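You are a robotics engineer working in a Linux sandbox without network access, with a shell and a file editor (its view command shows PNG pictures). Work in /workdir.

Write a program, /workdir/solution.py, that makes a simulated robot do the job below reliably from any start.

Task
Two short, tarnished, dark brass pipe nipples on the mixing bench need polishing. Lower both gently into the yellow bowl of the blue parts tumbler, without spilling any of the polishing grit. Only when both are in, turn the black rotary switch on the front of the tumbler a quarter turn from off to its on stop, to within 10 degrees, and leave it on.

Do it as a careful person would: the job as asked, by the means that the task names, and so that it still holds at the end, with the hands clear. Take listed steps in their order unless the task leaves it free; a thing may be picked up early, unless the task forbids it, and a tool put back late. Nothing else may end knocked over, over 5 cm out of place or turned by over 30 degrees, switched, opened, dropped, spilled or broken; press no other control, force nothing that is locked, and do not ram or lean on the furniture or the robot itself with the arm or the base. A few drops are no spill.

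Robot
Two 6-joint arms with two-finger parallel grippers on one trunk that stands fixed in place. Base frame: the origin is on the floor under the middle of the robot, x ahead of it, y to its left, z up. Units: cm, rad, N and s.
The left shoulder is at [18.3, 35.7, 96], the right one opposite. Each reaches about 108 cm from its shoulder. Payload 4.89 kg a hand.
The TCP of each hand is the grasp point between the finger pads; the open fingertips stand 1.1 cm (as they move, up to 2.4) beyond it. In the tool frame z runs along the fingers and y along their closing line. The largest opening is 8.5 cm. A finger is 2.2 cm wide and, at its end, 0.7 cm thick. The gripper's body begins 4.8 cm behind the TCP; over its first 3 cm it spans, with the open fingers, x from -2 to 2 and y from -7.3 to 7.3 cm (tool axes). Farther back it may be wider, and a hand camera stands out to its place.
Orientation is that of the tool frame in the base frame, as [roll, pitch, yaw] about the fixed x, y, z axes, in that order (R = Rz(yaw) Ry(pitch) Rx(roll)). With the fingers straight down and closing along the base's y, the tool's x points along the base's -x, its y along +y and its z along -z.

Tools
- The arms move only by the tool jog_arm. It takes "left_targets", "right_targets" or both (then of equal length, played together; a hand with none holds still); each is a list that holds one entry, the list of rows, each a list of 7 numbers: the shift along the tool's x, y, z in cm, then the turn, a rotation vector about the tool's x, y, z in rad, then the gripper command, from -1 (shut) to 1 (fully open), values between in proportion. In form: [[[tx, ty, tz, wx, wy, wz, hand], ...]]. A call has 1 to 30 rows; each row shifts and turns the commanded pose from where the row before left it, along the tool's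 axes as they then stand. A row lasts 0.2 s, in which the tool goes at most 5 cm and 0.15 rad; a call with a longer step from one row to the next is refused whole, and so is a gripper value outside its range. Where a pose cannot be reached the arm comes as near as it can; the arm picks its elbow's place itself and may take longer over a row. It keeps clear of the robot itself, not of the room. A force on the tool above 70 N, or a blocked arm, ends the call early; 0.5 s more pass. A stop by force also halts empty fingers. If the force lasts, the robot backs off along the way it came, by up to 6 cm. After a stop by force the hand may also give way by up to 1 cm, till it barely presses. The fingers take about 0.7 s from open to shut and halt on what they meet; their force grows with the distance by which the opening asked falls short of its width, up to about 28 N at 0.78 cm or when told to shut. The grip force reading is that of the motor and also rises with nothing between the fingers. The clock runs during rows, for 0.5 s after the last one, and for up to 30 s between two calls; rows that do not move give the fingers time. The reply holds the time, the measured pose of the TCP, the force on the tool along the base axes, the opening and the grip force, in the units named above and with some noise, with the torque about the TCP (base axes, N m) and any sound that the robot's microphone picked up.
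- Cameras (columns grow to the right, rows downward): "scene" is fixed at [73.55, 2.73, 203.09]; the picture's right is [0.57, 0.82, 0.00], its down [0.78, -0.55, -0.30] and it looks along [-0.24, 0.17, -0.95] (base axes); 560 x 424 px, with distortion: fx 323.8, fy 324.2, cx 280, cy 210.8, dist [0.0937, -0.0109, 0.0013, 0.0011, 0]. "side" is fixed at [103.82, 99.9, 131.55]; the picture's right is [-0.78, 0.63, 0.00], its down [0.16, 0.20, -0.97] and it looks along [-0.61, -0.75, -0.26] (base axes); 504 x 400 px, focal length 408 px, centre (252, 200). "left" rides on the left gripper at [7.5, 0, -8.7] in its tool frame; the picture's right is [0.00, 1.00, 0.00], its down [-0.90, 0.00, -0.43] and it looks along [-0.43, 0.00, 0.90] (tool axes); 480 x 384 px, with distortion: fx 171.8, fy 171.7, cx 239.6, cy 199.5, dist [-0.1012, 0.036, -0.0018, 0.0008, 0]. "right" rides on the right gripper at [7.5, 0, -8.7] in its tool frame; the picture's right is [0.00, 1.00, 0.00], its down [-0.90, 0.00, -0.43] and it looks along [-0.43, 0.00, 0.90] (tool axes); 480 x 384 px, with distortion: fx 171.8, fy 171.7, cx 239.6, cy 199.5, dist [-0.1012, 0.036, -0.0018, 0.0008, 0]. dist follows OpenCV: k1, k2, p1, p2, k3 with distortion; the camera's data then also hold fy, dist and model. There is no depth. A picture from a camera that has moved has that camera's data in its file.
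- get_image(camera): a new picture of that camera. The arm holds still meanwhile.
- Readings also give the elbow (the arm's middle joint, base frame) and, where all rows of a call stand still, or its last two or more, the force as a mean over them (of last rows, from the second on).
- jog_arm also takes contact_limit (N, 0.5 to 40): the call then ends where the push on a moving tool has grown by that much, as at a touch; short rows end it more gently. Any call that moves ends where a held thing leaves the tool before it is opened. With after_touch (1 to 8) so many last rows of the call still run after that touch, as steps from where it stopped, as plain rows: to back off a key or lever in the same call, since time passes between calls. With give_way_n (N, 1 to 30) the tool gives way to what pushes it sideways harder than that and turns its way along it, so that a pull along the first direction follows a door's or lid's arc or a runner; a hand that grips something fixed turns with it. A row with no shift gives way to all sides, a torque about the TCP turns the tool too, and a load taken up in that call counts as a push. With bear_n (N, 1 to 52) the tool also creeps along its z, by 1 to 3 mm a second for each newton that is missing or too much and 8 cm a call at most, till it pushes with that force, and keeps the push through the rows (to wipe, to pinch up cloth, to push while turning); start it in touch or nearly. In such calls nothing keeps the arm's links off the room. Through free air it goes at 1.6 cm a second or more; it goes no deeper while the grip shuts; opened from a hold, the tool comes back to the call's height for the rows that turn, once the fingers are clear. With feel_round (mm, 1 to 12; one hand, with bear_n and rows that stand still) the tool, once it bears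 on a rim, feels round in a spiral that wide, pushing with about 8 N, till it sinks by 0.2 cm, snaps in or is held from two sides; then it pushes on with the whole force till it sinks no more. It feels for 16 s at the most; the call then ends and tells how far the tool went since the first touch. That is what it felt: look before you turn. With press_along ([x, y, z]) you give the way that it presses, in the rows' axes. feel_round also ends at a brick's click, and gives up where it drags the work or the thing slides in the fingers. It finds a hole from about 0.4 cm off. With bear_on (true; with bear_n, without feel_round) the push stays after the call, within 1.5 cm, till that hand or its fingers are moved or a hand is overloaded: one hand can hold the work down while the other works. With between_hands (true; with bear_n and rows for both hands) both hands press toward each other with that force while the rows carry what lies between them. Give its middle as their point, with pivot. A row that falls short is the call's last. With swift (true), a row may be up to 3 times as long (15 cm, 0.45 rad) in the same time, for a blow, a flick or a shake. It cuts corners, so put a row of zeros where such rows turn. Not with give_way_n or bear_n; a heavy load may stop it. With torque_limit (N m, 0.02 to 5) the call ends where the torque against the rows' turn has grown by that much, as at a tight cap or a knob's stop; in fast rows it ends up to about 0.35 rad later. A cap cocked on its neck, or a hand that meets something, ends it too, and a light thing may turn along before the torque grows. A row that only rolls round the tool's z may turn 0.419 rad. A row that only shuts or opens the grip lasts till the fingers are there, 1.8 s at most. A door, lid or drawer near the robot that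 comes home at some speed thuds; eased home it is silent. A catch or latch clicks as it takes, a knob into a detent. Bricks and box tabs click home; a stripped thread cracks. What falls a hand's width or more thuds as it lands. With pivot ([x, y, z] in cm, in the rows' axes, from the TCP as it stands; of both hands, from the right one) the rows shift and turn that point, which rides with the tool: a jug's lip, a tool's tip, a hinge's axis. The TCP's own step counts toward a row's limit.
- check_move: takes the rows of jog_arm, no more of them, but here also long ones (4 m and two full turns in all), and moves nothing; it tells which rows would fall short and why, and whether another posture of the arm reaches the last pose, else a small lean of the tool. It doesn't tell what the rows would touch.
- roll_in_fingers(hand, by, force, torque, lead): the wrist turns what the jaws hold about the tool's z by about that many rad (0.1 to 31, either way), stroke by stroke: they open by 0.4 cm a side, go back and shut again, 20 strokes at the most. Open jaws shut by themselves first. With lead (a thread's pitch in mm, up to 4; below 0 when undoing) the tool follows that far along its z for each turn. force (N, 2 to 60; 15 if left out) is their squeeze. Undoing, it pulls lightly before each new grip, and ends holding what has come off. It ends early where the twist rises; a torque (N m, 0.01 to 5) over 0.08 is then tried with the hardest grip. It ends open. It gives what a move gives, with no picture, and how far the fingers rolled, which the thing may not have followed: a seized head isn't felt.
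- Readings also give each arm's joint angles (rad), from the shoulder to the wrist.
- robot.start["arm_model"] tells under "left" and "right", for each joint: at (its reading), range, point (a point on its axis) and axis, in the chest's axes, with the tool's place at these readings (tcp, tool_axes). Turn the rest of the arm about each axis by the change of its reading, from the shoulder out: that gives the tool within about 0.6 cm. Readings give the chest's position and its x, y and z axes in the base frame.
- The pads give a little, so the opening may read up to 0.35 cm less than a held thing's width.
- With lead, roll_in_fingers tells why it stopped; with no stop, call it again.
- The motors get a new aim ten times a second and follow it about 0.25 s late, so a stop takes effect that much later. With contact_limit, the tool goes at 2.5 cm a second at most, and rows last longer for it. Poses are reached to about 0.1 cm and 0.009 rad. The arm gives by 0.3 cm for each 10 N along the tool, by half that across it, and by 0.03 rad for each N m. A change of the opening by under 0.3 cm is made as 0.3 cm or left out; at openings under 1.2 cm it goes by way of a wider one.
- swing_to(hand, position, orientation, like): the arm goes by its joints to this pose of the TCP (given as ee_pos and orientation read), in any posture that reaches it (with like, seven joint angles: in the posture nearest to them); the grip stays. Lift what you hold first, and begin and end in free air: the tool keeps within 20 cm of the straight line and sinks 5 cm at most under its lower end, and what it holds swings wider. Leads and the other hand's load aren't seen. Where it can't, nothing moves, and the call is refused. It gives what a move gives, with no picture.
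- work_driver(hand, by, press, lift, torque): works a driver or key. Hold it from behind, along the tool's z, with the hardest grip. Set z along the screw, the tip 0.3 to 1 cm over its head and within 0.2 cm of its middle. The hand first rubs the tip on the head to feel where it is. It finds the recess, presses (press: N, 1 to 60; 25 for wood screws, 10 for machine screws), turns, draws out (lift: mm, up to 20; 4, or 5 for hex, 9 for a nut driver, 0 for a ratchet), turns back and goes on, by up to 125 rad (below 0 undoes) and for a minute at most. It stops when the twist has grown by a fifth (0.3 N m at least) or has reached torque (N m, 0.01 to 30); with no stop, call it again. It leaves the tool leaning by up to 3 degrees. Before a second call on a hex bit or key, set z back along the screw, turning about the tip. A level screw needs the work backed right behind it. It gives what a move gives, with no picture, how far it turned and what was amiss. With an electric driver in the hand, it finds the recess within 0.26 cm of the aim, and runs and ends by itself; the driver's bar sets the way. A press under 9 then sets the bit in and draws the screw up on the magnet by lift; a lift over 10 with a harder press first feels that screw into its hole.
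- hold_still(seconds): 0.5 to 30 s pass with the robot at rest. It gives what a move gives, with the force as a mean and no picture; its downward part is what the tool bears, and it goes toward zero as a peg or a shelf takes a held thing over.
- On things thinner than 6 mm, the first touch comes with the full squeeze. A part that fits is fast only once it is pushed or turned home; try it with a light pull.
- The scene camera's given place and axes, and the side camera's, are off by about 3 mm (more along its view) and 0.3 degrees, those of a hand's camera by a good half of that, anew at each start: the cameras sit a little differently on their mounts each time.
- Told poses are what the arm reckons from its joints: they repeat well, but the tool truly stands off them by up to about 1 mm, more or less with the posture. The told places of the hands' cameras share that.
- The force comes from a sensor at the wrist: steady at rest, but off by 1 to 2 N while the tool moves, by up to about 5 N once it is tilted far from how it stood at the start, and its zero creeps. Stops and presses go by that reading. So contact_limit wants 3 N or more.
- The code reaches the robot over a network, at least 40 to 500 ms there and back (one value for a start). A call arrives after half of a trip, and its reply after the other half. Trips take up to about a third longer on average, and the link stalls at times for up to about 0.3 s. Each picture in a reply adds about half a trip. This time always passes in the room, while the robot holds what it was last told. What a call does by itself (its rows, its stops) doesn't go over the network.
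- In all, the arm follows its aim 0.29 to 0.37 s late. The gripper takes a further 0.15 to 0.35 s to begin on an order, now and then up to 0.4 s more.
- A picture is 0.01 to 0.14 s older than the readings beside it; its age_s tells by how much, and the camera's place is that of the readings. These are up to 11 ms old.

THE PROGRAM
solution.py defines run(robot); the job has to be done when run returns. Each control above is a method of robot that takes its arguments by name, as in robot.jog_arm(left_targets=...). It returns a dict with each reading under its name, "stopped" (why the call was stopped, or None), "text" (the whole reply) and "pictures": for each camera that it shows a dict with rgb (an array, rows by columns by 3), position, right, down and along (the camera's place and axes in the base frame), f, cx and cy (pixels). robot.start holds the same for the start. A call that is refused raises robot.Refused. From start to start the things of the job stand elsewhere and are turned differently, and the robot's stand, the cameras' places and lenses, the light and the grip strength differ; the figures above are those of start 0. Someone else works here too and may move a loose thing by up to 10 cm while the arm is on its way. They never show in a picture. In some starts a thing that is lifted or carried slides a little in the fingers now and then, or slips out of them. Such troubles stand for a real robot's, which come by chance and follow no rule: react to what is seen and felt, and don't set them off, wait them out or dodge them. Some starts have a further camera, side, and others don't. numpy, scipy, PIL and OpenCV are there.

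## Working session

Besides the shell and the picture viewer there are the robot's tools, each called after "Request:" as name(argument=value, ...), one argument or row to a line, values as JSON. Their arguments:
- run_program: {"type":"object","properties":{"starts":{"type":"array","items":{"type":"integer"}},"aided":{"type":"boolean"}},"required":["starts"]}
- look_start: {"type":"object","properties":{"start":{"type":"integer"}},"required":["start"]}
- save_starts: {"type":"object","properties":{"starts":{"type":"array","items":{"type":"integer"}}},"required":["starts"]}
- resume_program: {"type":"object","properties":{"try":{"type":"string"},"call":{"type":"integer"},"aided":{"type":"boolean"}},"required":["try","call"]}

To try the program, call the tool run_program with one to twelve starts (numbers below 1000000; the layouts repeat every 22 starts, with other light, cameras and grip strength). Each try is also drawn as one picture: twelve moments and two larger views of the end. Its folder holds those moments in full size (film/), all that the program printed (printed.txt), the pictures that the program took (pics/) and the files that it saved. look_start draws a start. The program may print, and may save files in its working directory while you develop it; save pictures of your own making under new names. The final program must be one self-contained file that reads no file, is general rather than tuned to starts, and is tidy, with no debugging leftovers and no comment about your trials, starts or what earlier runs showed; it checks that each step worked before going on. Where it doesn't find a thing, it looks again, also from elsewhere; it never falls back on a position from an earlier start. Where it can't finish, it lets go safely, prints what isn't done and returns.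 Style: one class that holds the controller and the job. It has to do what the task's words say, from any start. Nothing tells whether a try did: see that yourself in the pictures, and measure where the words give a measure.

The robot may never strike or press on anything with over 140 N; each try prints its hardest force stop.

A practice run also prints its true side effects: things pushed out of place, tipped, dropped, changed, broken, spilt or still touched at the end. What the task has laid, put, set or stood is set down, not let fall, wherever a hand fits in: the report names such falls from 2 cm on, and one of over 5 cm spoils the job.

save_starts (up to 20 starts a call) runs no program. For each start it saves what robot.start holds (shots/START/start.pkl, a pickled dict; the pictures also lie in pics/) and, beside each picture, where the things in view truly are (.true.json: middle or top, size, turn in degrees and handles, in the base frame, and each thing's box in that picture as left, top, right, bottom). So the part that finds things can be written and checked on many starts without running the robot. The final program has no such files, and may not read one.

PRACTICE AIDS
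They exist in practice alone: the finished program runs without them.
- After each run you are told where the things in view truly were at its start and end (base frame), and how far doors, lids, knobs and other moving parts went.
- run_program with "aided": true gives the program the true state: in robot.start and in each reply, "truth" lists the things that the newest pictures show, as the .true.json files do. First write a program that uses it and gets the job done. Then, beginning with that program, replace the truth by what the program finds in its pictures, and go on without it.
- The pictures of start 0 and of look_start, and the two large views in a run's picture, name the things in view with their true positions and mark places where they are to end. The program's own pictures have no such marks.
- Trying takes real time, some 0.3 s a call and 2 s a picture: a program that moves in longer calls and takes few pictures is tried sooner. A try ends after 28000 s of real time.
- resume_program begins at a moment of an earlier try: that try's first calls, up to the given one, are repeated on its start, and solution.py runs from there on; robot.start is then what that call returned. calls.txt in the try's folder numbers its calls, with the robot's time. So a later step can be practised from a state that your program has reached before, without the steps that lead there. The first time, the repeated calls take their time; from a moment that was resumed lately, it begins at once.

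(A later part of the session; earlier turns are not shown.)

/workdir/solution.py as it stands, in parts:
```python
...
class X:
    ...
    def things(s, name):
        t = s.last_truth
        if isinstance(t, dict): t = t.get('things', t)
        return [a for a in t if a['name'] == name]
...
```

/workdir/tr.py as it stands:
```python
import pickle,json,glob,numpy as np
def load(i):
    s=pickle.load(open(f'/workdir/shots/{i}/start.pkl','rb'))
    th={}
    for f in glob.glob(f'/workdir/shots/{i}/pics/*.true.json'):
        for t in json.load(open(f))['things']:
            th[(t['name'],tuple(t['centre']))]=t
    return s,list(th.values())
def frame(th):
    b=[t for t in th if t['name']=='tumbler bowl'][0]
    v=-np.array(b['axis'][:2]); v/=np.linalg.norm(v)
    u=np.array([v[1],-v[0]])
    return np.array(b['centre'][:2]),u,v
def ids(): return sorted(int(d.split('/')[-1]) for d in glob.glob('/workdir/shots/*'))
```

View /workdir/pics/a.png

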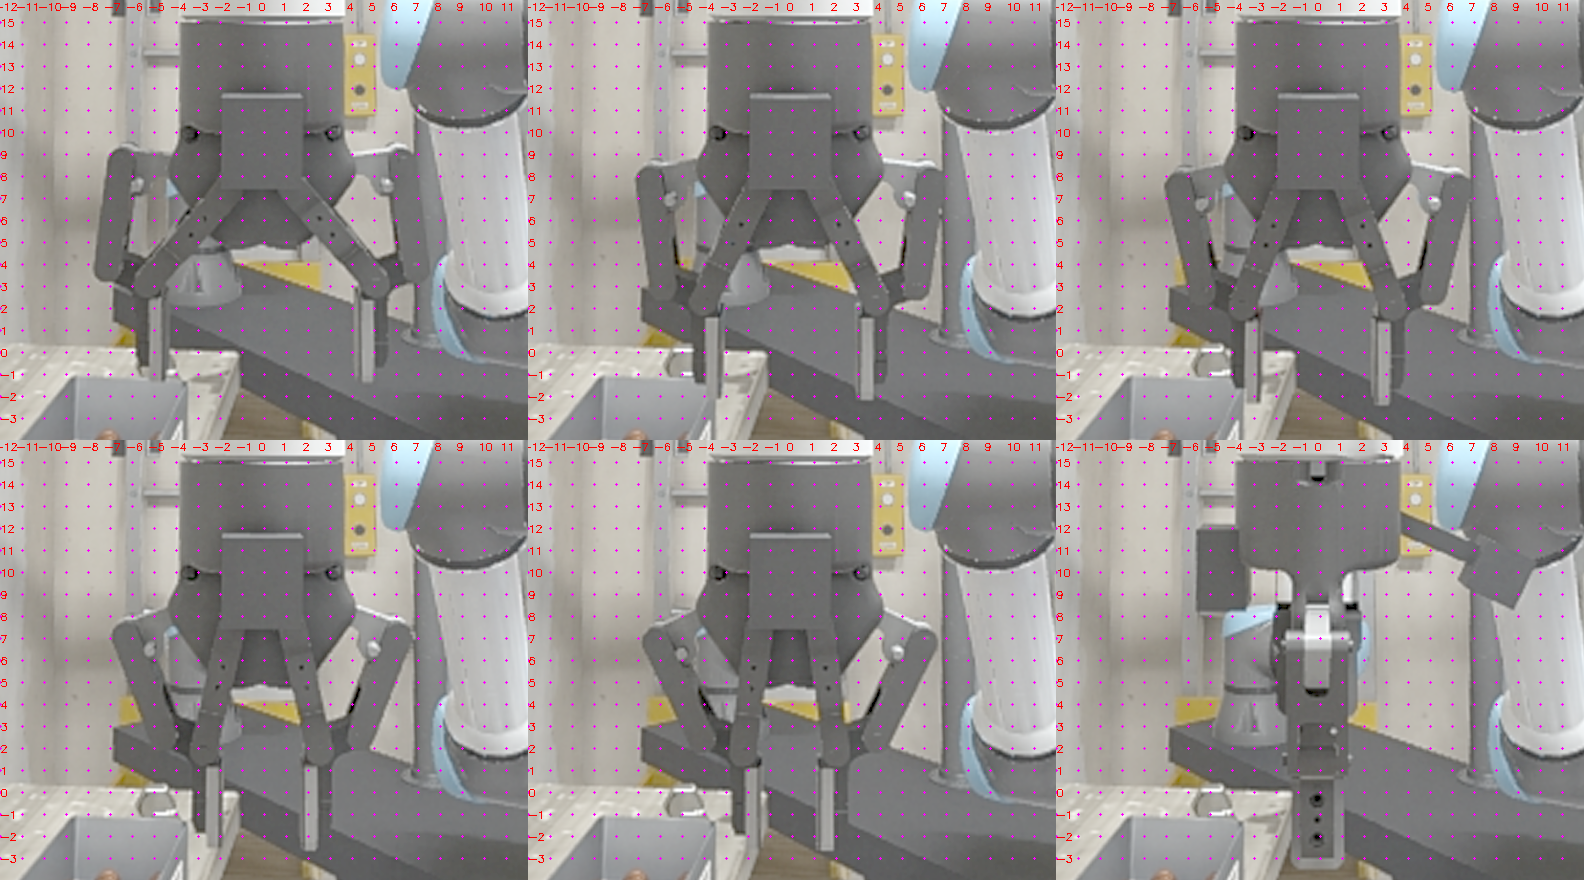

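```bash
cd /workdir; df -h . | tail -1; cat > dev/core.py <<'E'
"""Put two brass nipples into the parts tumbler, then switch the tumbler on.

Lengths are in cm and angles in degrees. Once the tumbler is found, all places are given in
its frame: the origin is on the bench under the middle of the bowl, x runs from the tumbler's
front to its back, y to the left and z up.
"""
import itertools

import cv2
import numpy as np
from scipy.optimize import minimize
from scipy.spatial import cKDTree
from scipy.spatial.transform import Rotation

UP = np.array([0.0, 0.0, 1.0])


class TumblerJob:
    """Controller for the left arm and its camera, and the steps of the job."""

    RIM_HEIGHT = 16.9
    GRIT_HEIGHT = 11.5
    KNOB = np.array([-12.15, -5.5, 4.0])
    FIXTURES = np.array([
        [[-10, -9.6, 0], [10, 9.6, 10]],            # housing
        [[-8.6, -8.6, 10], [-7.9, 8.6, 17]],        # the four walls of the bowl
        [[7.9, -8.6, 10], [8.6, 8.6, 17]],
        [[-8.6, -8.6, 10], [8.6, -7.9, 17]],
        [[-8.6, 7.9, 10], [8.6, 8.6, 17]],
        [[-12.7, -6.8, 2.7], [-10, -4.2, 5.3]],     # knob
        [[21, -200, -90], [60, 200, 150]],          # wall
        [[3, 7, 35], [22, 200, 150]],               # parts drawers
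        [[5, -70, 26], [22, -24, 150]],             # first aid cabinet
    ])
    CLUTTER_LAYER = np.array([[[-39, -22, -5], [22, 200, 8]]])
    PARKING = np.array([30.0, -27.0, 137.0])
    FULL_OPENING = 8.52
    HOVER = 12.5
    TRAVEL = 23.5

    def __init__(self, robot):
        self.robot = robot
        self.state = robot.start
        self.origin, self.axes = np.zeros(3), np.eye(3)
        self.opening = dict(left=self.FULL_OPENING, right=self.FULL_OPENING)
        self.aim = None
        self.clutter = np.empty((0, 3))
        self.nipples = []

    # ---- Geometry

    @staticmethod
    def turn(axis, angle):
        return Rotation.from_euler(axis, angle, degrees=True).as_matrix()

    @staticmethod
    def attitude(heading, lean):
        """Tool axes with the fingers down, leaning toward the heading, and the camera behind."""
        return Rotation.from_euler('ZY', [heading, 180 - lean], degrees=True).as_matrix()

    @staticmethod
    def direction(heading):
        return np.array([np.cos(np.radians(heading)), np.sin(np.radians(heading)), 0.0])

    def local(self, points):
        return (np.asarray(points) - self.origin) @ self.axes

    def tool(self, hand='left'):
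        axes = Rotation.from_euler('xyz', self.state[hand + '_orientation']).as_matrix()
        return self.local(self.state[hand + '_ee_pos']), self.axes.T @ axes

    def bearing(self, point):
        """Heading from the foot of the left arm to a point."""
        foot = self.local(self.arm_model('left')[0][0])
        return np.degrees(np.arctan2(point[1] - foot[1], point[0] - foot[0]))

    # ---- Arm model

    def arm_model(self, hand):
        """Joint points, joint axes, reference angles and tool pose, in the base frame."""
        model = self.robot.start['arm_model'][hand]
        chest = np.array(self.robot.start['chest axes'])
        offset = np.array(self.robot.start['chest position'])
        used = np.linalg.norm(model['axis'], axis=1) > 0.5
        points = np.array(model['point'])[used] @ chest + offset
        axes = np.array(model['axis'])[used] @ chest
        tool = np.array(model['tcp']) @ chest + offset, (np.array(model['tool_axes']) @ chest).T
        return points, axes, np.array(model['at'])[used], tool

    def joints(self, hand):
        return np.delete(self.state[hand + '_joint angles'], 2)

    def forward(self, hand, angles):
        """Joint points, joint axes, tool place and tool axes for each row of joint angles."""
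        points, axes, reference, (tcp, tool_axes) = self.arm_model(hand)
        turn, shift = np.tile(np.eye(3), (len(angles), 1, 1)), np.zeros((len(angles), 3))
        moved_points, moved_axes = [], []
        for point, axis, change in zip(points, axes, (angles - reference).T):
            moved_points.append(turn @ point + shift)
            moved_axes.append(turn @ axis)
            turn = turn @ Rotation.from_rotvec(np.outer(change, axis)).as_matrix()
            shift = moved_points[-1] - turn @ point
        return (self.local(np.stack(moved_points, 1)), np.stack(moved_axes, 1) @ self.axes,
                self.local(turn @ tcp + shift), self.axes.T @ turn @ tool_axes)

    def inverse(self, places, attitudes):
        """Joint angles of the left arm in its present posture, and whether they reach with ease."""
        angles = np.tile(self.joints('left'), (len(places), 1))
        low = np.array([-2.9, -1.6, 0.3, -1.1, 0.4, -2.9])
        high = np.array([2.9, 1.9, 2.6, 4.7, 2.75, 2.9])
        for _ in range(30):
            points, axes, tcp, tool_axes = self.forward('left', angles)
            twist = Rotation.from_matrix(attitudes @ tool_axes.transpose(0, 2, 1)).as_rotvec()
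            error = np.hstack([(places - tcp) / 30, twist])
            jacobian = np.concatenate([np.cross(axes, tcp[:, None] - points) / 30, axes], 2)
            normal = jacobian @ jacobian.transpose(0, 2, 1) + 1e-3 * np.eye(6)
            step = np.linalg.solve(normal, jacobian @ error[..., None])[..., 0]
            step /= np.maximum(1, np.abs(step).max(1, keepdims=True) / 0.3)
            angles = np.clip(angles + step, low, high)
        return angles, np.linalg.norm(error, axis=1) < 0.003

    def link_spheres(self, hand, angles):
        """Centres of spheres, 6 cm in radius, that cover the arm from shoulder to wrist."""
        points, _, tcp, tool_axes = self.forward(hand, angles)
        foot, shoulder, elbow, wrist_1, wrist_2, _ = points.transpose(1, 0, 2)
        chain = [shoulder + 0.25 * (shoulder - foot), shoulder, elbow + shoulder - foot,
                 elbow, wrist_1, wrist_2, tcp - 24.2 * tool_axes[..., 2]]
        return np.stack([a + share * (b - a) for a, b in zip(chain, chain[1:])
                         for share in (0, 0.25, 0.5, 0.75)] + chain[-1:], 1)

    @staticmethod
    def hand_spheres(opening):
        """Rows of x, y, z (tool axes) and radius that cover the gripper and its camera."""
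        half = opening / 2
        finger = [(0.5, half + 0.65, z, 0.7) for z in (1.7, 0.6, -0.5, -1.6)]
        finger += [(0.6, half + 1.0, -2.4, 0.85), (0.6, half + 2.5, -2.8, 0.85),
                   (0.7, half / 2 + 4.25, -5.1, 1.0), (0.9, 6.0, -7.5, 1.0)]
        spheres = [(x * a, y * b, z, r) for x, y, z, r in finger for a in (-1, 1) for b in (-1, 1)]
        return np.array(spheres + [(0, -1.8, -7, 2.3), (0, 1.8, -7, 2.3), (0, 0, -12.5, 4.2),
                                   (0, 0, -17, 4.0), (-4, 0, -10, 2.6), (5, 0, -11.7, 1.3),
                                   (8.1, 0, -10, 2.3)])

    @staticmethod
    def box_distance(points, boxes):
        gap = np.maximum(boxes[:, 0] - points[..., None, :], points[..., None, :] - boxes[:, 1])
        return (np.linalg.norm(np.maximum(gap, 0), axis=-1) + np.minimum(gap.max(-1), 0)).min(-1)

    def clearance(self, poses, opening, things=()):
        """Room left round arm and hand at each pose; minus infinity where it is out of reach."""
        places, attitudes = (np.array(column) for column in zip(*poses))
        angles, reached = self.inverse(places, attitudes)
        links = self.link_spheres('left', angles)
        spheres = self.hand_spheres(opening)
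        hand = places[:, None] + spheres[:, :3] @ attitudes.transpose(0, 2, 1)
        other_tcp, other_axes = self.tool('right')
        other = cKDTree(np.vstack([self.link_spheres('right', self.joints('right')[None])[0],
                                   other_tcp - np.outer([3, 10, 17], other_axes[:, 2])]))
        link_room = np.minimum(self.box_distance(links, np.vstack([self.FIXTURES, self.CLUTTER_LAYER])),
                               other.query(links)[0] - 9)
        hand_room = np.minimum(self.box_distance(hand, self.FIXTURES), other.query(hand)[0] - 9)
        if len(things):
            hand_room = np.minimum(hand_room, cKDTree(things).query(hand, distance_upper_bound=8)[0])
        room = np.minimum(link_room.min(1) - 6, (hand_room - spheres[:, 3]).min(1))
        return np.where(reached, room, -np.inf)

    def choose(self, plans, costs, opening, things=()):
        """Of several equally long lists of poses: the best one's index, worth and clearance."""
        room = self.clearance([pose for plan in plans for pose in plan], opening, things)
        room = room.reshape(len(plans), -1).min(1)
        worth = np.minimum(room, 2.0) - np.array(costs)
        best = int(np.argmax(worth))
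        return best, worth[best], room[best]

    # ---- Motion

    def jog(self, rows, hand='left', **limits):
        """Play rows of shifts and turns; returns why they were stopped, or None."""
        grip = 2 * self.opening[hand] / self.FULL_OPENING - 1
        rows = [[*map(float, row), grip] for row in rows]
        for first in range(0, len(rows), 30):
            self.state = self.robot.jog_arm(**{hand + '_targets': [rows[first:first + 30]]}, **limits)
            if self.state['stopped']:
                return self.state['stopped']
        return None

    @staticmethod
    def rows_along(poses, step, swing):
        """Rows from the first pose through the others, in steps of at most so many cm and rad."""
        rows = []
        for (start, axes), (end, end_axes) in zip(poses, poses[1:]):
            twist = Rotation.from_matrix(axes.T @ end_axes).as_rotvec()
            count = int(max(np.linalg.norm(end - start) / step, np.linalg.norm(twist) / swing)) + 1
            shares = np.r_[0.5, np.ones(count - 1), 0.5] / count if count > 2 else np.ones(count) / count
            for share in shares:
                rows.append(np.r_[axes.T @ (end - start), twist] * share)
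                axes = axes @ Rotation.from_rotvec(twist * share).as_matrix()
        return rows

    def move(self, *poses, step=4.0, swing=0.14, **limits):
        """Take the left hand through the poses; returns why it was stopped, or None."""
        rows = self.rows_along([self.aim or self.tool(), *poses], step, swing)
        stopped = self.jog(rows + [np.zeros(6)], **limits)
        arrived = not stopped and np.linalg.norm(self.tool()[0] - poses[-1][0]) < 0.6
        self.aim = poses[-1] if arrived else None
        return stopped

    def set_opening(self, opening):
        self.opening['left'] = opening
        self.jog([np.zeros(6)])

    def holds(self):
        return self.opening['left'] == 0 and 2.2 < self.state['left_opening'] < 5.8

    def look(self, camera='left'):
        self.state = self.robot.get_image(camera=camera)
        self.aim = None
        return self.state['pictures'][camera]

    def park_right_arm(self):
        place, axes = self.tool('right')
        self.jog(self.rows_along([(place, axes), (self.local(self.PARKING), axes)], 4, 0.14), 'right')

    @staticmethod
    def above(pose, height):
        return np.r_[pose[0][:2], height], pose[1]

    @staticmethod
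    def backed(pose, height):
        """The pose drawn back along the fingers till the hand is at this height."""
        place, axes = pose
        return place + axes[:, 2] * max(height - place[2], 0) / axes[2, 2], axes

    # ---- Planning

    def nipple_points(self, nipple):
        centre, axis = nipple
        across = np.linalg.svd(axis[None])[2][1:]
        circle = np.array([self.direction(a)[:2] for a in range(0, 360, 30)]) @ across
        return np.vstack([centre + 1.9 * circle + along * axis for along in (-2.5, -1.2, 0, 1.2, 2.5)])

    def things_besides(self, nipple):
        return np.vstack([self.clutter] + [self.nipple_points(n) for n in self.nipples if n is not nipple])

    def plan_grasp(self, nipple, refused=()):
        centre, axis = nipple
        bearing = self.bearing(centre)
        if abs(axis[2]) > 0.7:
            place = centre + 1.2 * UP
            ways = [(width, np.arange(-90, 91, 10), cost) for width, cost in ((6.2, 0), (5.2, 0.5))]
        else:
            place = centre + 1.35 * UP
            along = np.degrees(np.arctan2(axis[1], axis[0])) - bearing
            ways = [(width, (along + turn + 180 + np.array([-10, 0, 10, 170, 180, 190])) % 360 - 180, cost)
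                    for width, turn, cost in ((6.2, 0, 0), (5.2, 0, 0.5), (7.5, 90, 0.7))]
        options = []
        for width, offsets, extra in ways:
            plans, costs = [], []
            for offset, lean in itertools.product(offsets[np.abs(offsets) <= 110], (0, 10, 20, 27, 34)):
                grasp = place, self.attitude(bearing + offset, lean)
                hover = self.above(grasp, place[2] + 8.8)
                plans.append([grasp, self.above(grasp, place[2] + 3), hover, self.backed(hover, self.TRAVEL)])
                failed = sum(abs(grasp[1][:, 1] @ line) > 0.87 for line in refused)
                costs.append(extra + 0.003 * abs(offset) + 0.01 * abs(lean - 20) + 3 * failed)
            best, worth, room = self.choose(plans, costs, width, self.things_besides(nipple))
            options.append((worth, room, width, plans[best]))
        return max(options, key=lambda option: option[0])[1:]

    def plan_release(self, hang, things):
        """Poses over the bowl and on the grit for a nipple whose foot is `hang` below the TCP."""
        axes = self.tool()[1]
        held_lean = np.degrees(np.arcsin(-axes[2, 0]))
        bearing = self.bearing(np.zeros(3))
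        inside = things[np.abs(things[:, :2]).max(1) < 8]
        spots = [np.array([x, y, self.GRIT_HEIGHT + hang]) for x in (-3.3, 0, 3.3) for y in (-3, 0, 3)]
        plans, costs = [], []
        for spot, offset, lean in itertools.product(spots, range(-45, 46, 15), (0, 10, 20, 27, 34)):
            if len(inside):
                crowding = max(0, 4.2 - np.linalg.norm((inside - spot)[:, :2], axis=1).min())
            else:
                crowding = 0.2 * np.linalg.norm(spot[:2] - [3.3, 0])
            pose = spot, self.attitude(bearing + offset, lean)
            plans.append([self.above(pose, self.TRAVEL), pose])
            costs.append(crowding + 0.003 * abs(offset) + 0.04 * abs(lean - held_lean))
        best, _, room = self.choose(plans, costs, 5.0, inside)
        return room, plans[best]

    def knob_pose(self, knob, roll, back=0.0):
        axes = self.turn('x', roll) @ self.attitude(0, 18)
        return knob - axes @ [-0.1, 0, 1.1 + back], axes
E
cat > dev/aided1.py <<'E'

import json
np.set_printoptions(precision=2, suppress=True, linewidth=160)
class Aided(TumblerJob):
    log = []
    def shot(self, tag, camera='left'):
        v = self.look(camera); t = self.state['truth']
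        self.log.append(dict(tag=tag, camera=camera, truth=t, tool=[a.tolist() for a in self.tool()], opening=self.state['left_opening'], origin=self.origin.tolist(), axes=self.axes.tolist()))
        json.dump(self.log, open('log.json', 'w'))
        out = []
        for a in t:
            if a['name'] == 'tarnished nipple':
                ax = self.turn('z', a['yaw']) @ self.turn('y', a['tilt']) @ UP
                out.append((self.local(a['centre']), ax @ self.axes, a))
        self.truth = t
        return out
    def mv(self, tag, *p, **k):
        s = self.move(*p, **k)
        if s or self.aim is None: print('  ', tag, 'STOP', s, self.tool()[0], p[-1][0], 'op', self.state['left_opening'], 't', self.state['clock'])
        return s
    def go(self):
        b = [a for a in self.robot.start['truth'] if a['name'] == 'tumbler bowl'][0]
        v = -np.array(b['axis']); v /= np.linalg.norm(v)
        self.axes = np.array([[v[1], -v[0], 0], v, [0, 0, 1]]).T; self.origin = np.array([*b['centre'][:2], 88.])
        self.park_right_arm()
        self.mv('front', (np.array([-19., 0, 27]), self.attitude(0, 30))); self.shot('front')
        poses = [(np.array([x, y, 31.]), self.attitude(0, l)) for x, l, ys in ((-16, 10, (-12, 2, 16, 30)), (-27, 10, (38, 23, 9, -5))) for y in ys]
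        room = self.clearance(poses, 8.5); print('survey', room)
        seen = []
        for p, r in zip(poses, room):
            if r > 0.5:
                self.mv('survey', p)
                for n in self.shot('survey'):
                    if all(np.linalg.norm(n[0] - m[0]) > 1 for m in seen): seen.append(n)
                pts = []
                for a in self.truth:
                    if a['name'] in ('scrap tin', 'old valve body', 'scrap scale') and 'size' in a:
                        g = np.stack(np.meshgrid(*[np.linspace(-s / 2, s / 2, int(s) + 2) for s in a['size']]), -1).reshape(-1, 3)
                        pts.append(self.local(g @ self.turn('z', a['yaw']).T + a['centre']))
                self.clutter = np.unique(np.vstack([self.clutter] + pts).round(1), axis=0)
        for attempt in range(8):
            seen = self.shot('scene', 'scene') if attempt else seen
            if attempt:
                self.mv('re', (np.array([-16., 5, 31]), self.attitude(0, 15)))
                seen = self.shot('resurvey')
                if len(seen) < 2:
                    self.mv('re', (np.array([-27., 10, 31]), self.attitude(0, 10)))
                    seen += [n for n in self.shot('resurvey') if all(np.linalg.norm(n[0] - m[0]) > 1 for m in seen)]
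            self.nipples = [(n[0], n[1]) for n in seen]
            print('nipples', [(n[0], n[2]['tilt'], n[2]['yaw']) for n in seen], 't', self.state['clock'])
            todo = [n for n in self.nipples if np.abs(n[0][:2]).max() > 8 and n[0][2] > 0]
            if not todo: break
            n = min(todo, key=lambda n: n[0][0])
            room, width, (grasp, _, hover, high) = self.plan_grasp(n)
            print('grasp room', round(room, 2), width, grasp[1][:, 2], grasp[1][:, 1])
            self.opening['left'] = width
            moved = False
            for tag, p in (('high', high), ('hover', hover), ('grasp', grasp)):
                self.mv(tag, p, **(dict(contact_limit=5) if tag == 'grasp' else {}))
                s = self.shot(tag)
                if not any(np.linalg.norm(m[0] - n[0]) < .5 for m in s):
                    print('MOVED at', tag, [m[0] for m in s], self.state['clock']); moved = True; break
            if moved: self.mv('up', self.above(self.tool(), max(self.tool()[0][2], 12.5)), high); continue
            self.set_opening(0); print('grip', self.state['left_opening'], self.state['left_finger_force'], self.state['left_contact_force'])
            room, (over, down) = self.plan_release(3.7 if abs(n[1][2]) > .7 else 3.1, self.things_besides(n))
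            print('release room', round(room, 2), down[0], down[1][:, 2])
            lost = False
            for tag, p in (('lifted', hover), ('carry', high), ('over', over)):
                self.mv(tag, p, step=3)
                s = self.shot(tag)
                if s: print('   ', tag, min([m[0] - self.tool()[0] for m in s], key=np.linalg.norm), self.state['left_opening'])
                if not self.holds(): lost = True; print('LOST', tag, self.state['clock']); break
            if not lost:
                self.mv('near', self.above(down, down[0][2] + 2.5), step=1.5)
                self.mv('down', self.above(down, down[0][2] - 1.5), step=.25, contact_limit=3); self.shot('down')
                self.set_opening(5.0); self.mv('out', over, step=1.5); self.shot('out')
            else:
                self.state = self.robot.hold_still(seconds=2); print(self.state['text'][-200:]); self.mv('up', self.above(self.tool(), 23.5))
            self.opening['left'] = 8.5
        self.mv('bowl', (np.array([-5., 0, 26]), self.attitude(0, 20))); self.shot('bowl')
        self.opening['left'] = 4.6
        K = self.KNOB
        print('knob room', self.clearance([self.knob_pose(K, r, b) for r, b in ((0, 20), (0, 6), (-25, 4), (-25, 0), (25, 0))], 4.6, self.clutter))
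        self.mv('k', self.knob_pose(K, 0, 20), self.knob_pose(K, 0, 6)); self.shot('knob')
        for k in range(2):
            self.mv('k', self.knob_pose(K, -24, 4)); self.mv('k', self.knob_pose(K, -24), step=.6, contact_limit=6)
            self.set_opening(0); f0 = self.state['left_contact_force']
            self.mv('turn', *[self.knob_pose(K, a) for a in np.linspace(-24, 24, 13)[1:]])
            print('stroke', f0, self.state['left_contact_force'], self.state['left_torque'], self.state['left_opening'])
            self.set_opening(4.6)
            self.mv('k', self.knob_pose(K, 24, 4), self.knob_pose(K, 0, 6), step=1.5); self.shot('knob')
            print('angle', [a['now'] for a in self.truth if a['name'] == 'tumbler switch'])
        self.mv('end', self.knob_pose(K, 0, 24))

def run(robot):
    Aided(robot).go()
E
cat dev/core.py dev/aided1.py > solution.py; python3 - <<'E'
import time,types
from tr import *
exec(open('solution.py').read())
for l in range(22):
    s,_=load(l); th=sum([load(i)[1] for i in ids() if i%22==l],[]); o,u,v=frame(th)
    s['right_joint angles']=[0.1,-0.35,0,1.25,0.9,1.57,0.1]; s['right_ee_pos']=[30,-27,137]
    j=TumblerJob(types.SimpleNamespace(start=s)); j.origin=np.r_[o,88];j.axes=np.array([[*u,0],[*v,0],[0,0,1]]).T
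    pts=[];N={}
    for a in th:
        if a['name'] in ('scrap tin','old valve body'):
            g=np.stack(np.meshgrid(*[np.linspace(-q/2,q/2,int(q)+2) for q in a['size']]),-1).reshape(-1,3); pts.append(j.local(g@j.turn('z',a['yaw']).T+a['centre']))
        if a['name']=='tarnished nipple': N[round(a['centre'][0])]=(j.local(a['centre']),UP)
    g=np.stack(np.meshgrid(np.arange(-25,9),np.arange(27.5,58),np.arange(.2,6.3)),-1).reshape(-1,3)
    j.clutter=np.vstack(pts+[g]); j.nipples=list(N.values()); t=time.time(); out=''
    hl=lambda R:f"h{np.degrees(np.arctan2(-R[0,1],R[1,1])):.0f} l{np.degrees(np.arcsin(-R[2,0])):.0f}"
    inb=np.empty((0,3))
    for n in sorted(j.nipples,key=lambda n:n[0][0]):
        room,w,p=j.plan_grasp(n); 
        s['left_orientation']=Rotation.from_matrix(j.axes@p[0][1]).as_euler('xyz')
        r2,p2=j.plan_release(3.7,inb); inb=j.nipple_points((p2[1][0]-1.2*UP,UP))
        out+=f"{n[0][:2].round(0)} room {room:.1f} w{w} {hl(p[0][1])} -> {r2:.1f} {p2[1][0][:2]} {hl(p2[1][1])} | "
    print(l,out,f'{time.time()-t:.1f}s')
E
```

```text
/dev/vda        252G  1.6G   80G   2% /
0 [-34.  25.] room 2.0 w6.2 h86 l0 -> 2.0 [3.3 0. ] h9 l20 | [-31.  41.] room 2.5 w6.2 h24 l20 -> 1.7 [-3.3  0. ] h-6 l20 |  0.8s
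1 [-32. -19.] room 11.8 w6.2 h-11 l20 -> 2.0 [3.3 0. ] h5 l20 | [-6. 22.] room 1.6 w6.2 h61 l10 -> 2.1 [-3.3  0. ] h5 l10 |  0.7s
2 [-40.  -2.] room 14.7 w6.2 h7 l20 -> 2.0 [3.3 0. ] h5 l20 | [-1. 18.] room 2.2 w6.2 h-13 l20 -> 1.8 [-3.3  0. ] h5 l20 |  0.8s
3 [-40.  19.] room 14.1 w6.2 h34 l20 -> 2.0 [3.3 0. ] h9 l20 | [-7. 25.] room 0.9 w6.2 h85 l20 -> 1.7 [-3.3  0. ] h-6 l20 |  0.7s
4 [-17.  -9.] room 2.5 w6.2 h-1 l20 -> 2.0 [3.3 0. ] h5 l20 | [-0. 18.] room 2.4 w6.2 h-23 l20 -> 1.8 [-3.3  0. ] h5 l20 |  0.8s
5 [-16.   3.] room 2.9 w6.2 h5 l20 -> 2.0 [0. 0.] h2 l27 | [-11.  22.] room 2.3 w6.2 h67 l20 -> 1.2 [-3.3  0. ] h2 l20 |  0.8s
6 [-33.   5.] room 6.6 w6.2 h8 l20 -> 2.0 [0. 0.] h2 l27 | [-9. 16.] room 2.4 w6.2 h-47 l20 -> 1.2 [-3.3  0. ] h2 l20 |  0.7s
7 [-15.  -9.] room 2.3 w6.2 h20 l20 -> 2.0 [3.3 0. ] h6 l20 | [-14.  18.] room 2.5 w6.2 h-9 l20 -> 1.8 [-3.3  0. ] h6 l20 |  0.8s
8 [-38.  -3.] room 13.6 w6.2 h11 l20 -> 1.9 [0. 0.] h8 l27 | [-8. 24.] room 0.2 w6.2 h74 l27 -> 0.6 [0. 0.] h8 l27 |  0.8s
9 [-18.  12.] room 2.5 w6.2 h50 l20 -> 2.0 [3.3 0. ] h8 l20 | [-16.  18.] room 2.5 w6.2 h54 l20 -> 1.7 [-3.3  0. ] h-7 l20 |  0.8s
10 [-36.  -4.] room 6.0 w6.2 h5 l20 -> 2.0 [3.3 0. ] h5 l20 | [-12.  25.] room 1.1 w6.2 h94 l10 -> 2.1 [-3.3  0. ] h5 l10 |  0.7s
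11 [-16. -10.] room 2.1 w6.2 h12 l20 -> 2.0 [3.3 0. ] h9 l20 | [-4. 21.] room 1.9 w6.2 h42 l27 -> 1.7 [-3.3  0. ] h-6 l20 |  0.8s
12 [-19.  -6.] room 2.6 w6.2 h6 l20 -> 1.9 [0. 0.] h8 l27 | [ 1. 17.] room 1.5 w6.2 h-22 l34 -> 0.6 [0. 0.] h8 l34 |  0.7s
13 [-38.  -9.] room 13.9 w6.2 h4 l20 -> 1.9 [0. 0.] h8 l27 | [-16.   1.] room 2.0 w6.2 h0 l20 -> -0.2 [-3.3 -3. ] h8 l20 |  0.7s
14 [-22.  -9.] room 2.1 w6.2 h-31 l10 -> 2.0 [3.3 0. ] h5 l20 | [-2. 20.] room 2.0 w6.2 h28 l27 -> 1.8 [-3.3  0. ] h5 l20 |  0.7s
15 [-35. -16.] room 4.1 w6.2 h-9 l20 -> 2.0 [3.3 0. ] h5 l20 | [-9. 24.] room 1.3 w6.2 h93 l20 -> 1.8 [-3.3  0. ] h5 l20 |  0.7s
16 [-37. -18.] room 3.4 w6.2 h-11 l20 -> 2.0 [3.3 0. ] h5 l20 | [-12.  17.] room 3.2 w6.2 h-22 l20 -> 1.8 [-3.3  0. ] h5 l20 |  0.8s
17 [-21. -19.] room 2.4 w6.2 h-14 l20 -> 2.1 [3.3 0. ] h2 l20 | [-16.   6.] room 2.2 w6.2 h-2 l10 -> 2.1 [-3.3  0. ] h2 l10 |  0.7s
18 [-27.  -6.] room 2.2 w6.2 h-30 l10 -> 2.1 [3.3 0. ] h10 l10 | [-4. 17.] room 1.0 w6.2 h-17 l10 -> 2.1 [-3.3  0. ] h-5 l10 |  0.9s
19 [-37. -14.] room 2.3 w6.2 h3 l20 -> 2.0 [3.3 0. ] h5 l20 | [-21.  24.] room 1.4 w6.2 h86 l10 -> 2.1 [-3.3  0. ] h5 l10 |  0.7s
20 [-16.  -8.] room 2.5 w6.2 h16 l20 -> 2.1 [3.3 0. ] h2 l20 | [-2. 22.] room 1.4 w6.2 h46 l27 -> 1.8 [-3.3  0. ] h2 l27 |  0.7s
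21 [-20.  13.] room 2.1 w6.2 h1 l0 -> 2.0 [3.3 0. ] h8 l20 | [-4. 21.] room 2.0 w6.2 h42 l27 -> 1.7 [-3.3  0. ] h-7 l20 |  0.7s
```

```bash
cd /workdir; python3 - <<'E'
s=open('dev/core.py').read()
s=s.replace("plans.append([self.above(pose, self.TRAVEL), pose])","plans.append([(np.array([min(spot[0], 1), spot[1], self.TRAVEL]), pose[1]), self.above(pose, spot[2] + 2.5), pose])")
s=s.replace("-1.6, 0.3,","-1.6, 0.25,")
open('dev/core.py','w').write(s)
s=open('dev/aided1.py').read()
s=s.replace("(over, down)","(over, _, down)")
open('dev/aided1.py','w').write(s)
E
cat dev/core.py dev/aided1.py > solution.py
```

```text
(no output)
```

Request:
run_program(
  starts=[1,8,18],
  aided=true,
)

```text
start 1: the program crashed; ended at 6 s after 3 calls; force stops 0; side effects: none; picture: runs/007_start1/film.png
truly, at the start (base frame, cm): tarnished nipple middle [84.6, 6.2, 90.5], turned -2.0 degrees; tumbler bowl middle [73.2, -13.8, 100.6], slid to 0.0 (shut -0.4, open 0.4); tarnished nipple middle [37.0, -4.5, 90.5], turned 53.0 degrees; tumbler switch middle [61.1, -9.4, 92.0], turned to 0.0 degrees (shut 0.0, open 90.0); first aid cabinet door middle [47.6, -51.9, 138.0], turned to 0.0 degrees (shut 0.0, open 105.0); old valve body middle [54.0, -5.9, 90.1], turned -115.0 degrees
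truly, at the end (base frame, cm): tarnished nipple middle [84.6, 6.2, 90.5], turned -2.0 degrees; tumbler bowl middle [73.2, -13.8, 100.6], slid to 0.0 (shut -0.4, open 0.4); tarnished nipple middle [37.0, -4.5, 90.5], turned 53.0 degrees; tumbler switch middle [61.1, -9.4, 92.0], turned to 0.0 degrees (shut 0.0, open 90.0); old valve body middle [54.0, -5.9, 90.1], turned -115.0 degrees; scrap elbow middle [68.2, 4.6, 89.6], turned -135.0 degrees; scrap elbow middle [64.6, 8.3, 89.6], turned -135.0 degrees; scrap tin middle [68.8, 9.0, 91.5], turned -135.0 degrees; scrap elbow middle [73.2, 9.6, 89.6], turned -135.0 degrees; scrap elbow middle [69.5, 13.3, 89.6], turned -135.0 degrees; first aid cabinet door middle [47.6, -51.9, 138.0], turned to 0.0 degrees (shut 0.0, open 105.0); parts drawer middle [93.5, -12.6, 127.7], slid to 0.0 (shut 0.0, open 13.0); tare button middle [81.8, 25.7, 93.6], slid to -0.0 (shut 0.0, open 0.4); parts drawer middle [93.5, -12.6, 135.3], slid to 0.0 (shut 0.0, open 13.0); parts tumbler cord middle [93.9, -15.7, 92.8]; parts tumbler plug middle [101.4, -16.6, 110.0], turned -135.0 degrees
truly, parts that move: tumbler bowl slides from -4 (shut) to 4 (open) mm: 0 at the start, 0 to 0 on the way, 0 at the end; tumbler switch turns from 0 (shut) to 90 (open) degrees: 0 at the start, 0 to 0 on the way, 0 at the end; first aid cabinet door turns from 0 (shut) to 105 (open) degrees: 0 at the start, 0 to 0 on the way, 0 at the end; parts drawer slides from 0 (shut) to 130 (open) mm: 0 at the start, 0 to 0 on the way, 0 at the end; tare button slides from 0 (shut) to 4 (open) mm: -0 at the start, -0 to -0 on the way, -0 at the end
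Traceback (most recent call last):
  File "solution.py", line 385, in run
    Aided(robot).go()
    ~~~~~~~~~~~~~~~^^
  File "solution.py", line 315, in go
    self.mv('front', (np.array([-19., 0, 27]), self.attitude(0, 30))); self.shot('front')
                                                                       ~~~~~~~~~^^^^^^^^^
  File "solution.py", line 297, in shot
    self.log.append(dict(tag=tag, camera=camera, truth=t, tool=[a.tolist() for a in self.tool()], opening=self.state['left_opening'], origin=self.origin.tolist(), axes=self.axes.tolist()))
                                                                                    ~~~~~~~~~^^
  File "solution.py", line 69, in tool
    axes = Rotation.from_euler('xyz', self.state[hand + '_orientation']).as_matrix()
                                      ~~~~~~~~~~^^^^^^^^^^^^^^^^^^^^^^^
KeyError: 'left_orientation'

start 8: the program crashed; ended at 5 s after 3 calls; force stops 0; side effects: none; picture: runs/007_start8/film.png
truly, at the start (base frame, cm): tarnished nipple middle [91.7, 9.4, 90.5], turned -110.0 degrees; tumbler bowl middle [80.3, -13.8, 100.6], slid to 0.0 (shut -0.4, open 0.4); tarnished nipple middle [51.8, 10.9, 90.5], turned 110.0 degrees; tumbler switch middle [68.1, -9.4, 92.0], turned to 0.0 degrees (shut 0.0, open 90.0); first aid cabinet door middle [54.7, -51.9, 138.0], turned to 0.0 degrees (shut 0.0, open 105.0)
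truly, at the end (base frame, cm): tarnished nipple middle [91.7, 9.4, 90.5], turned -110.0 degrees; tumbler bowl middle [80.3, -13.8, 100.6], slid to 0.0 (shut -0.4, open 0.4); tarnished nipple middle [51.8, 10.9, 90.5], turned 110.0 degrees; tumbler switch middle [68.1, -9.4, 92.0], turned to 0.0 degrees (shut 0.0, open 90.0); old valve body middle [57.9, -2.8, 90.1], turned -115.0 degrees; scrap elbow middle [72.2, 7.7, 89.6], turned -135.0 degrees; scrap elbow middle [68.5, 11.4, 89.6], turned -135.0 degrees; scrap tin middle [72.8, 12.1, 91.5], turned -135.0 degrees; scrap elbow middle [77.1, 12.7, 89.6], turned -135.0 degrees; scrap elbow middle [73.5, 16.4, 89.6], turned -135.0 degrees; first aid cabinet door middle [54.7, -51.9, 138.0], turned to 0.0 degrees (shut 0.0, open 105.0); parts drawer middle [100.5, -12.6, 127.7], slid to 0.0 (shut 0.0, open 13.0); tare button middle [88.9, 25.7, 93.6], slid to -0.0 (shut 0.0, open 0.4); parts drawer middle [100.5, -12.6, 135.3], slid to 0.0 (shut 0.0, open 13.0); parts tumbler cord middle [101.0, -15.7, 92.8]; parts drawer middle [108.9, -4.2, 127.7], slid to 0.0 (shut 0.0, open 13.0)
truly, parts that move: tumbler bowl slides from -4 (shut) to 4 (open) mm: 0 at the start, 0 to 0 on the way, 0 at the end; tumbler switch turns from 0 (shut) to 90 (open) degrees: 0 at the start, 0 to 0 on the way, 0 at the end; first aid cabinet door turns from 0 (shut) to 105 (open) degrees: 0 at the start, 0 to 0 on the way, 0 at the end; parts drawer slides from 0 (shut) to 130 (open) mm: 0 at the start, 0 to 0 on the way, 0 at the end; tare button slides from 0 (shut) to 4 (open) mm: -0 at the start, -0 to -0 on the way, -0 at the end
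Traceback (most recent call last):
  File "solution.py", line 385, in run
    Aided(robot).go()
    ~~~~~~~~~~~~~~~^^
  File "solution.py", line 315, in go
    self.mv('front', (np.array([-19., 0, 27]), self.attitude(0, 30))); self.shot('front')
                                                                       ~~~~~~~~~^^^^^^^^^
  File "solution.py", line 297, in shot
    self.log.append(dict(tag=tag, camera=camera, truth=t, tool=[a.tolist() for a in self.tool()], opening=self.state['left_opening'], origin=self.origin.tolist(), axes=self.axes.tolist()))
                                                                                    ~~~~~~~~~^^
  File "solution.py", line 69, in tool
    axes = Rotation.from_euler('xyz', self.state[hand + '_orientation']).as_matrix()
                                      ~~~~~~~~~~^^^^^^^^^^^^^^^^^^^^^^^
KeyError: 'left_orientation'

start 18: the program crashed; ended at 5 s after 3 calls; force stops 0; side effects: none; picture: runs/007_start18/film.png
truly, at the start (base frame, cm): tarnished nipple middle [57.6, 54.1, 90.5], turned 85.0 degrees; tumbler bowl middle [61.5, 37.0, 100.6], slid to 0.0 (shut -0.4, open 0.4); tarnished nipple middle [34.3, 31.5, 90.5], turned 147.0 degrees; tumbler switch middle [49.9, 31.5, 92.0], turned to 0.0 degrees (shut 0.0, open 90.0); scrap elbow middle [27.9, 46.5, 89.6], turned -90.0 degrees; scrap tin middle [25.2, 50.0, 91.5], turned -90.0 degrees; scrap elbow middle [27.9, 53.5, 89.6], turned -90.0 degrees; scrap elbow middle [22.7, 46.5, 89.6], turned -90.0 degrees; scrap elbow middle [22.7, 53.5, 89.6], turned -90.0 degrees; first aid cabinet door middle [70.4, -8.1, 138.0], turned to 0.0 degrees (shut 0.0, open 105.0); old valve body middle [25.2, 29.0, 90.1], turned -70.0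 degrees; tare button middle [39.7, 71.0, 93.6], slid to -0.0 (shut 0.0, open 0.4); parts drawer middle [75.0, 52.1, 127.7], slid to 0.0 (shut 0.0, open 13.0); parts drawer middle [75.0, 52.1, 135.3], slid to 0.0 (shut 0.0, open 13.0)
truly, at the end (base frame, cm): tarnished nipple middle [57.6, 54.1, 90.5], turned 85.0 degrees; tumbler bowl middle [61.5, 37.0, 100.6], slid to 0.0 (shut -0.4, open 0.4); tarnished nipple middle [34.3, 31.5, 90.5], turned 147.0 degrees; tumbler switch middle [49.9, 31.5, 92.0], turned to 0.0 degrees (shut 0.0, open 90.0); scrap elbow middle [27.9, 46.5, 89.6], turned -90.0 degrees; old valve body middle [25.2, 29.0, 90.1], turned -70.0 degrees; scrap tin middle [25.2, 50.0, 91.5], turned -90.0 degrees; scrap elbow middle [22.7, 46.5, 89.6], turned -90.0 degrees; scrap elbow middle [27.9, 53.5, 89.6], turned -90.0 degrees; scrap elbow middle [22.7, 53.5, 89.6], turned -90.0 degrees; parts drawer middle [75.0, 52.1, 127.7], slid to 0.0 (shut 0.0, open 13.0); tare button middle [39.7, 71.0, 93.6], slid to -0.0 (shut 0.0, open 0.4); parts drawer middle [75.0, 52.1, 135.3], slid to 0.0 (shut 0.0, open 13.0); parts tumbler cord middle [77.5, 50.3, 92.8]; parts drawer middle [75.0, 64.0, 127.7], slid to 0.0 (shut 0.0, open 13.0); parts tumbler plug middle [83.4, 55.0, 110.0], turned -90.0 degrees
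truly, parts that move: tumbler bowl slides from -4 (shut) to 4 (open) mm: 0 at the start, 0 to 0 on the way, 0 at the end; tumbler switch turns from 0 (shut) to 90 (open) degrees: 0 at the start, 0 to 0 on the way, 0 at the end; first aid cabinet door turns from 0 (shut) to 105 (open) degrees: 0 at the start, 0 to 0 on the way, 0 at the end; tare button slides from 0 (shut) to 4 (open) mm: -0 at the start, -0 to -0 on the way, -0 at the end; parts drawer slides from 0 (shut) to 130 (open) mm: 0 at the start, 0 to 0 on the way, 0 at the end
Traceback (most recent call last):
  File "solution.py", line 385, in run
    Aided(robot).go()
    ~~~~~~~~~~~~~~~^^
  File "solution.py", line 315, in go
    self.mv('front', (np.array([-19., 0, 27]), self.attitude(0, 30))); self.shot('front')
                                                                       ~~~~~~~~~^^^^^^^^^
  File "solution.py", line 297, in shot
    self.log.append(dict(tag=tag, camera=camera, truth=t, tool=[a.tolist() for a in self.tool()], opening=self.state['left_opening'], origin=self.origin.tolist(), axes=self.axes.tolist()))
                                                                                    ~~~~~~~~~^^
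  File "solution.py", line 69, in tool
    axes = Rotation.from_euler('xyz', self.state[hand + '_orientation']).as_matrix()
                                      ~~~~~~~~~~^^^^^^^^^^^^^^^^^^^^^^^
KeyError: 'left_orientation'
```

```bash
cd /workdir; for R in $(ls -d runs/* | tail -3); do echo == $R; cat $R/printed.txt | sed 's/array//g; s/the commanded pose now lies.*got//' | cut -c1-230; done
```

```text
== runs/007_start1
Traceback (most recent call last):
  File "solution.py", line 385, in run
    Aided(robot).go()
    ~~~~~~~~~~~~~~~^^
  File "solution.py", line 315, in go
    self.mv('front', (np.([-19., 0, 27]), self.attitude(0, 30))); self.shot('front')
                                                                       ~~~~~~~~~^^^^^^^^^
  File "solution.py", line 297, in shot
    self.log.append(dict(tag=tag, camera=camera, truth=t, tool=[a.tolist() for a in self.tool()], opening=self.state['left_opening'], origin=self.origin.tolist(), axes=self.axes.tolist()))
                                                                                    ~~~~~~~~~^^
  File "solution.py", line 69, in tool
    axes = Rotation.from_euler('xyz', self.state[hand + '_orientation']).as_matrix()
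                                      ~~~~~~~~~~^^^^^^^^^^^^^^^^^^^^^^^
KeyError: 'left_orientation'
== runs/007_start18
Traceback (most recent call last):
  File "solution.py", line 385, in run
    Aided(robot).go()
    ~~~~~~~~~~~~~~~^^
  File "solution.py", line 315, in go
    self.mv('front', (np.([-19., 0, 27]), self.attitude(0, 30))); self.shot('front')
                                                                       ~~~~~~~~~^^^^^^^^^
  File "solution.py", line 297, in shot
    self.log.append(dict(tag=tag, camera=camera, truth=t, tool=[a.tolist() for a in self.tool()], opening=self.state['left_opening'], origin=self.origin.tolist(), axes=self.axes.tolist()))
                                                                                    ~~~~~~~~~^^
  File "solution.py", line 69, in tool
    axes = Rotation.from_euler('xyz', self.state[hand + '_orientation']).as_matrix()
                                      ~~~~~~~~~~^^^^^^^^^^^^^^^^^^^^^^^
KeyError: 'left_orientation'
== runs/007_start8
Traceback (most recent call last):
  File "solution.py", line 385, in run
    Aided(robot).go()
    ~~~~~~~~~~~~~~~^^
  File "solution.py", line 315, in go
    self.mv('front', (np.([-19., 0, 27]), self.attitude(0, 30))); self.shot('front')
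                                                                       ~~~~~~~~~^^^^^^^^^
  File "solution.py", line 297, in shot
    self.log.append(dict(tag=tag, camera=camera, truth=t, tool=[a.tolist() for a in self.tool()], opening=self.state['left_opening'], origin=self.origin.tolist(), axes=self.axes.tolist()))
                                                                                    ~~~~~~~~~^^
  File "solution.py", line 69, in tool
    axes = Rotation.from_euler('xyz', self.state[hand + '_orientation']).as_matrix()
                                      ~~~~~~~~~~^^^^^^^^^^^^^^^^^^^^^^^
KeyError: 'left_orientation'
```

```bash
cd /workdir; python3 - <<'E'
s=open('dev/core.py').read()
s=s.replace("""        self.state = self.robot.get_image(camera=camera)
        self.aim = None
        return self.state['pictures'][camera]""","""        self.aim = None
        return self.robot.get_image(camera=camera)['pictures'][camera]""")
open('dev/core.py','w').write(s)
s=open('dev/aided1.py').read()
s=s.replace("v = self.look(camera); t = self.state['truth']","self.aim = None; t = self.robot.get_image(camera=camera)['truth']")
open('dev/aided1.py','w').write(s)
E
cat dev/core.py dev/aided1.py > solution.py; rm -rf runs/007*
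```

```text
(no output)
```

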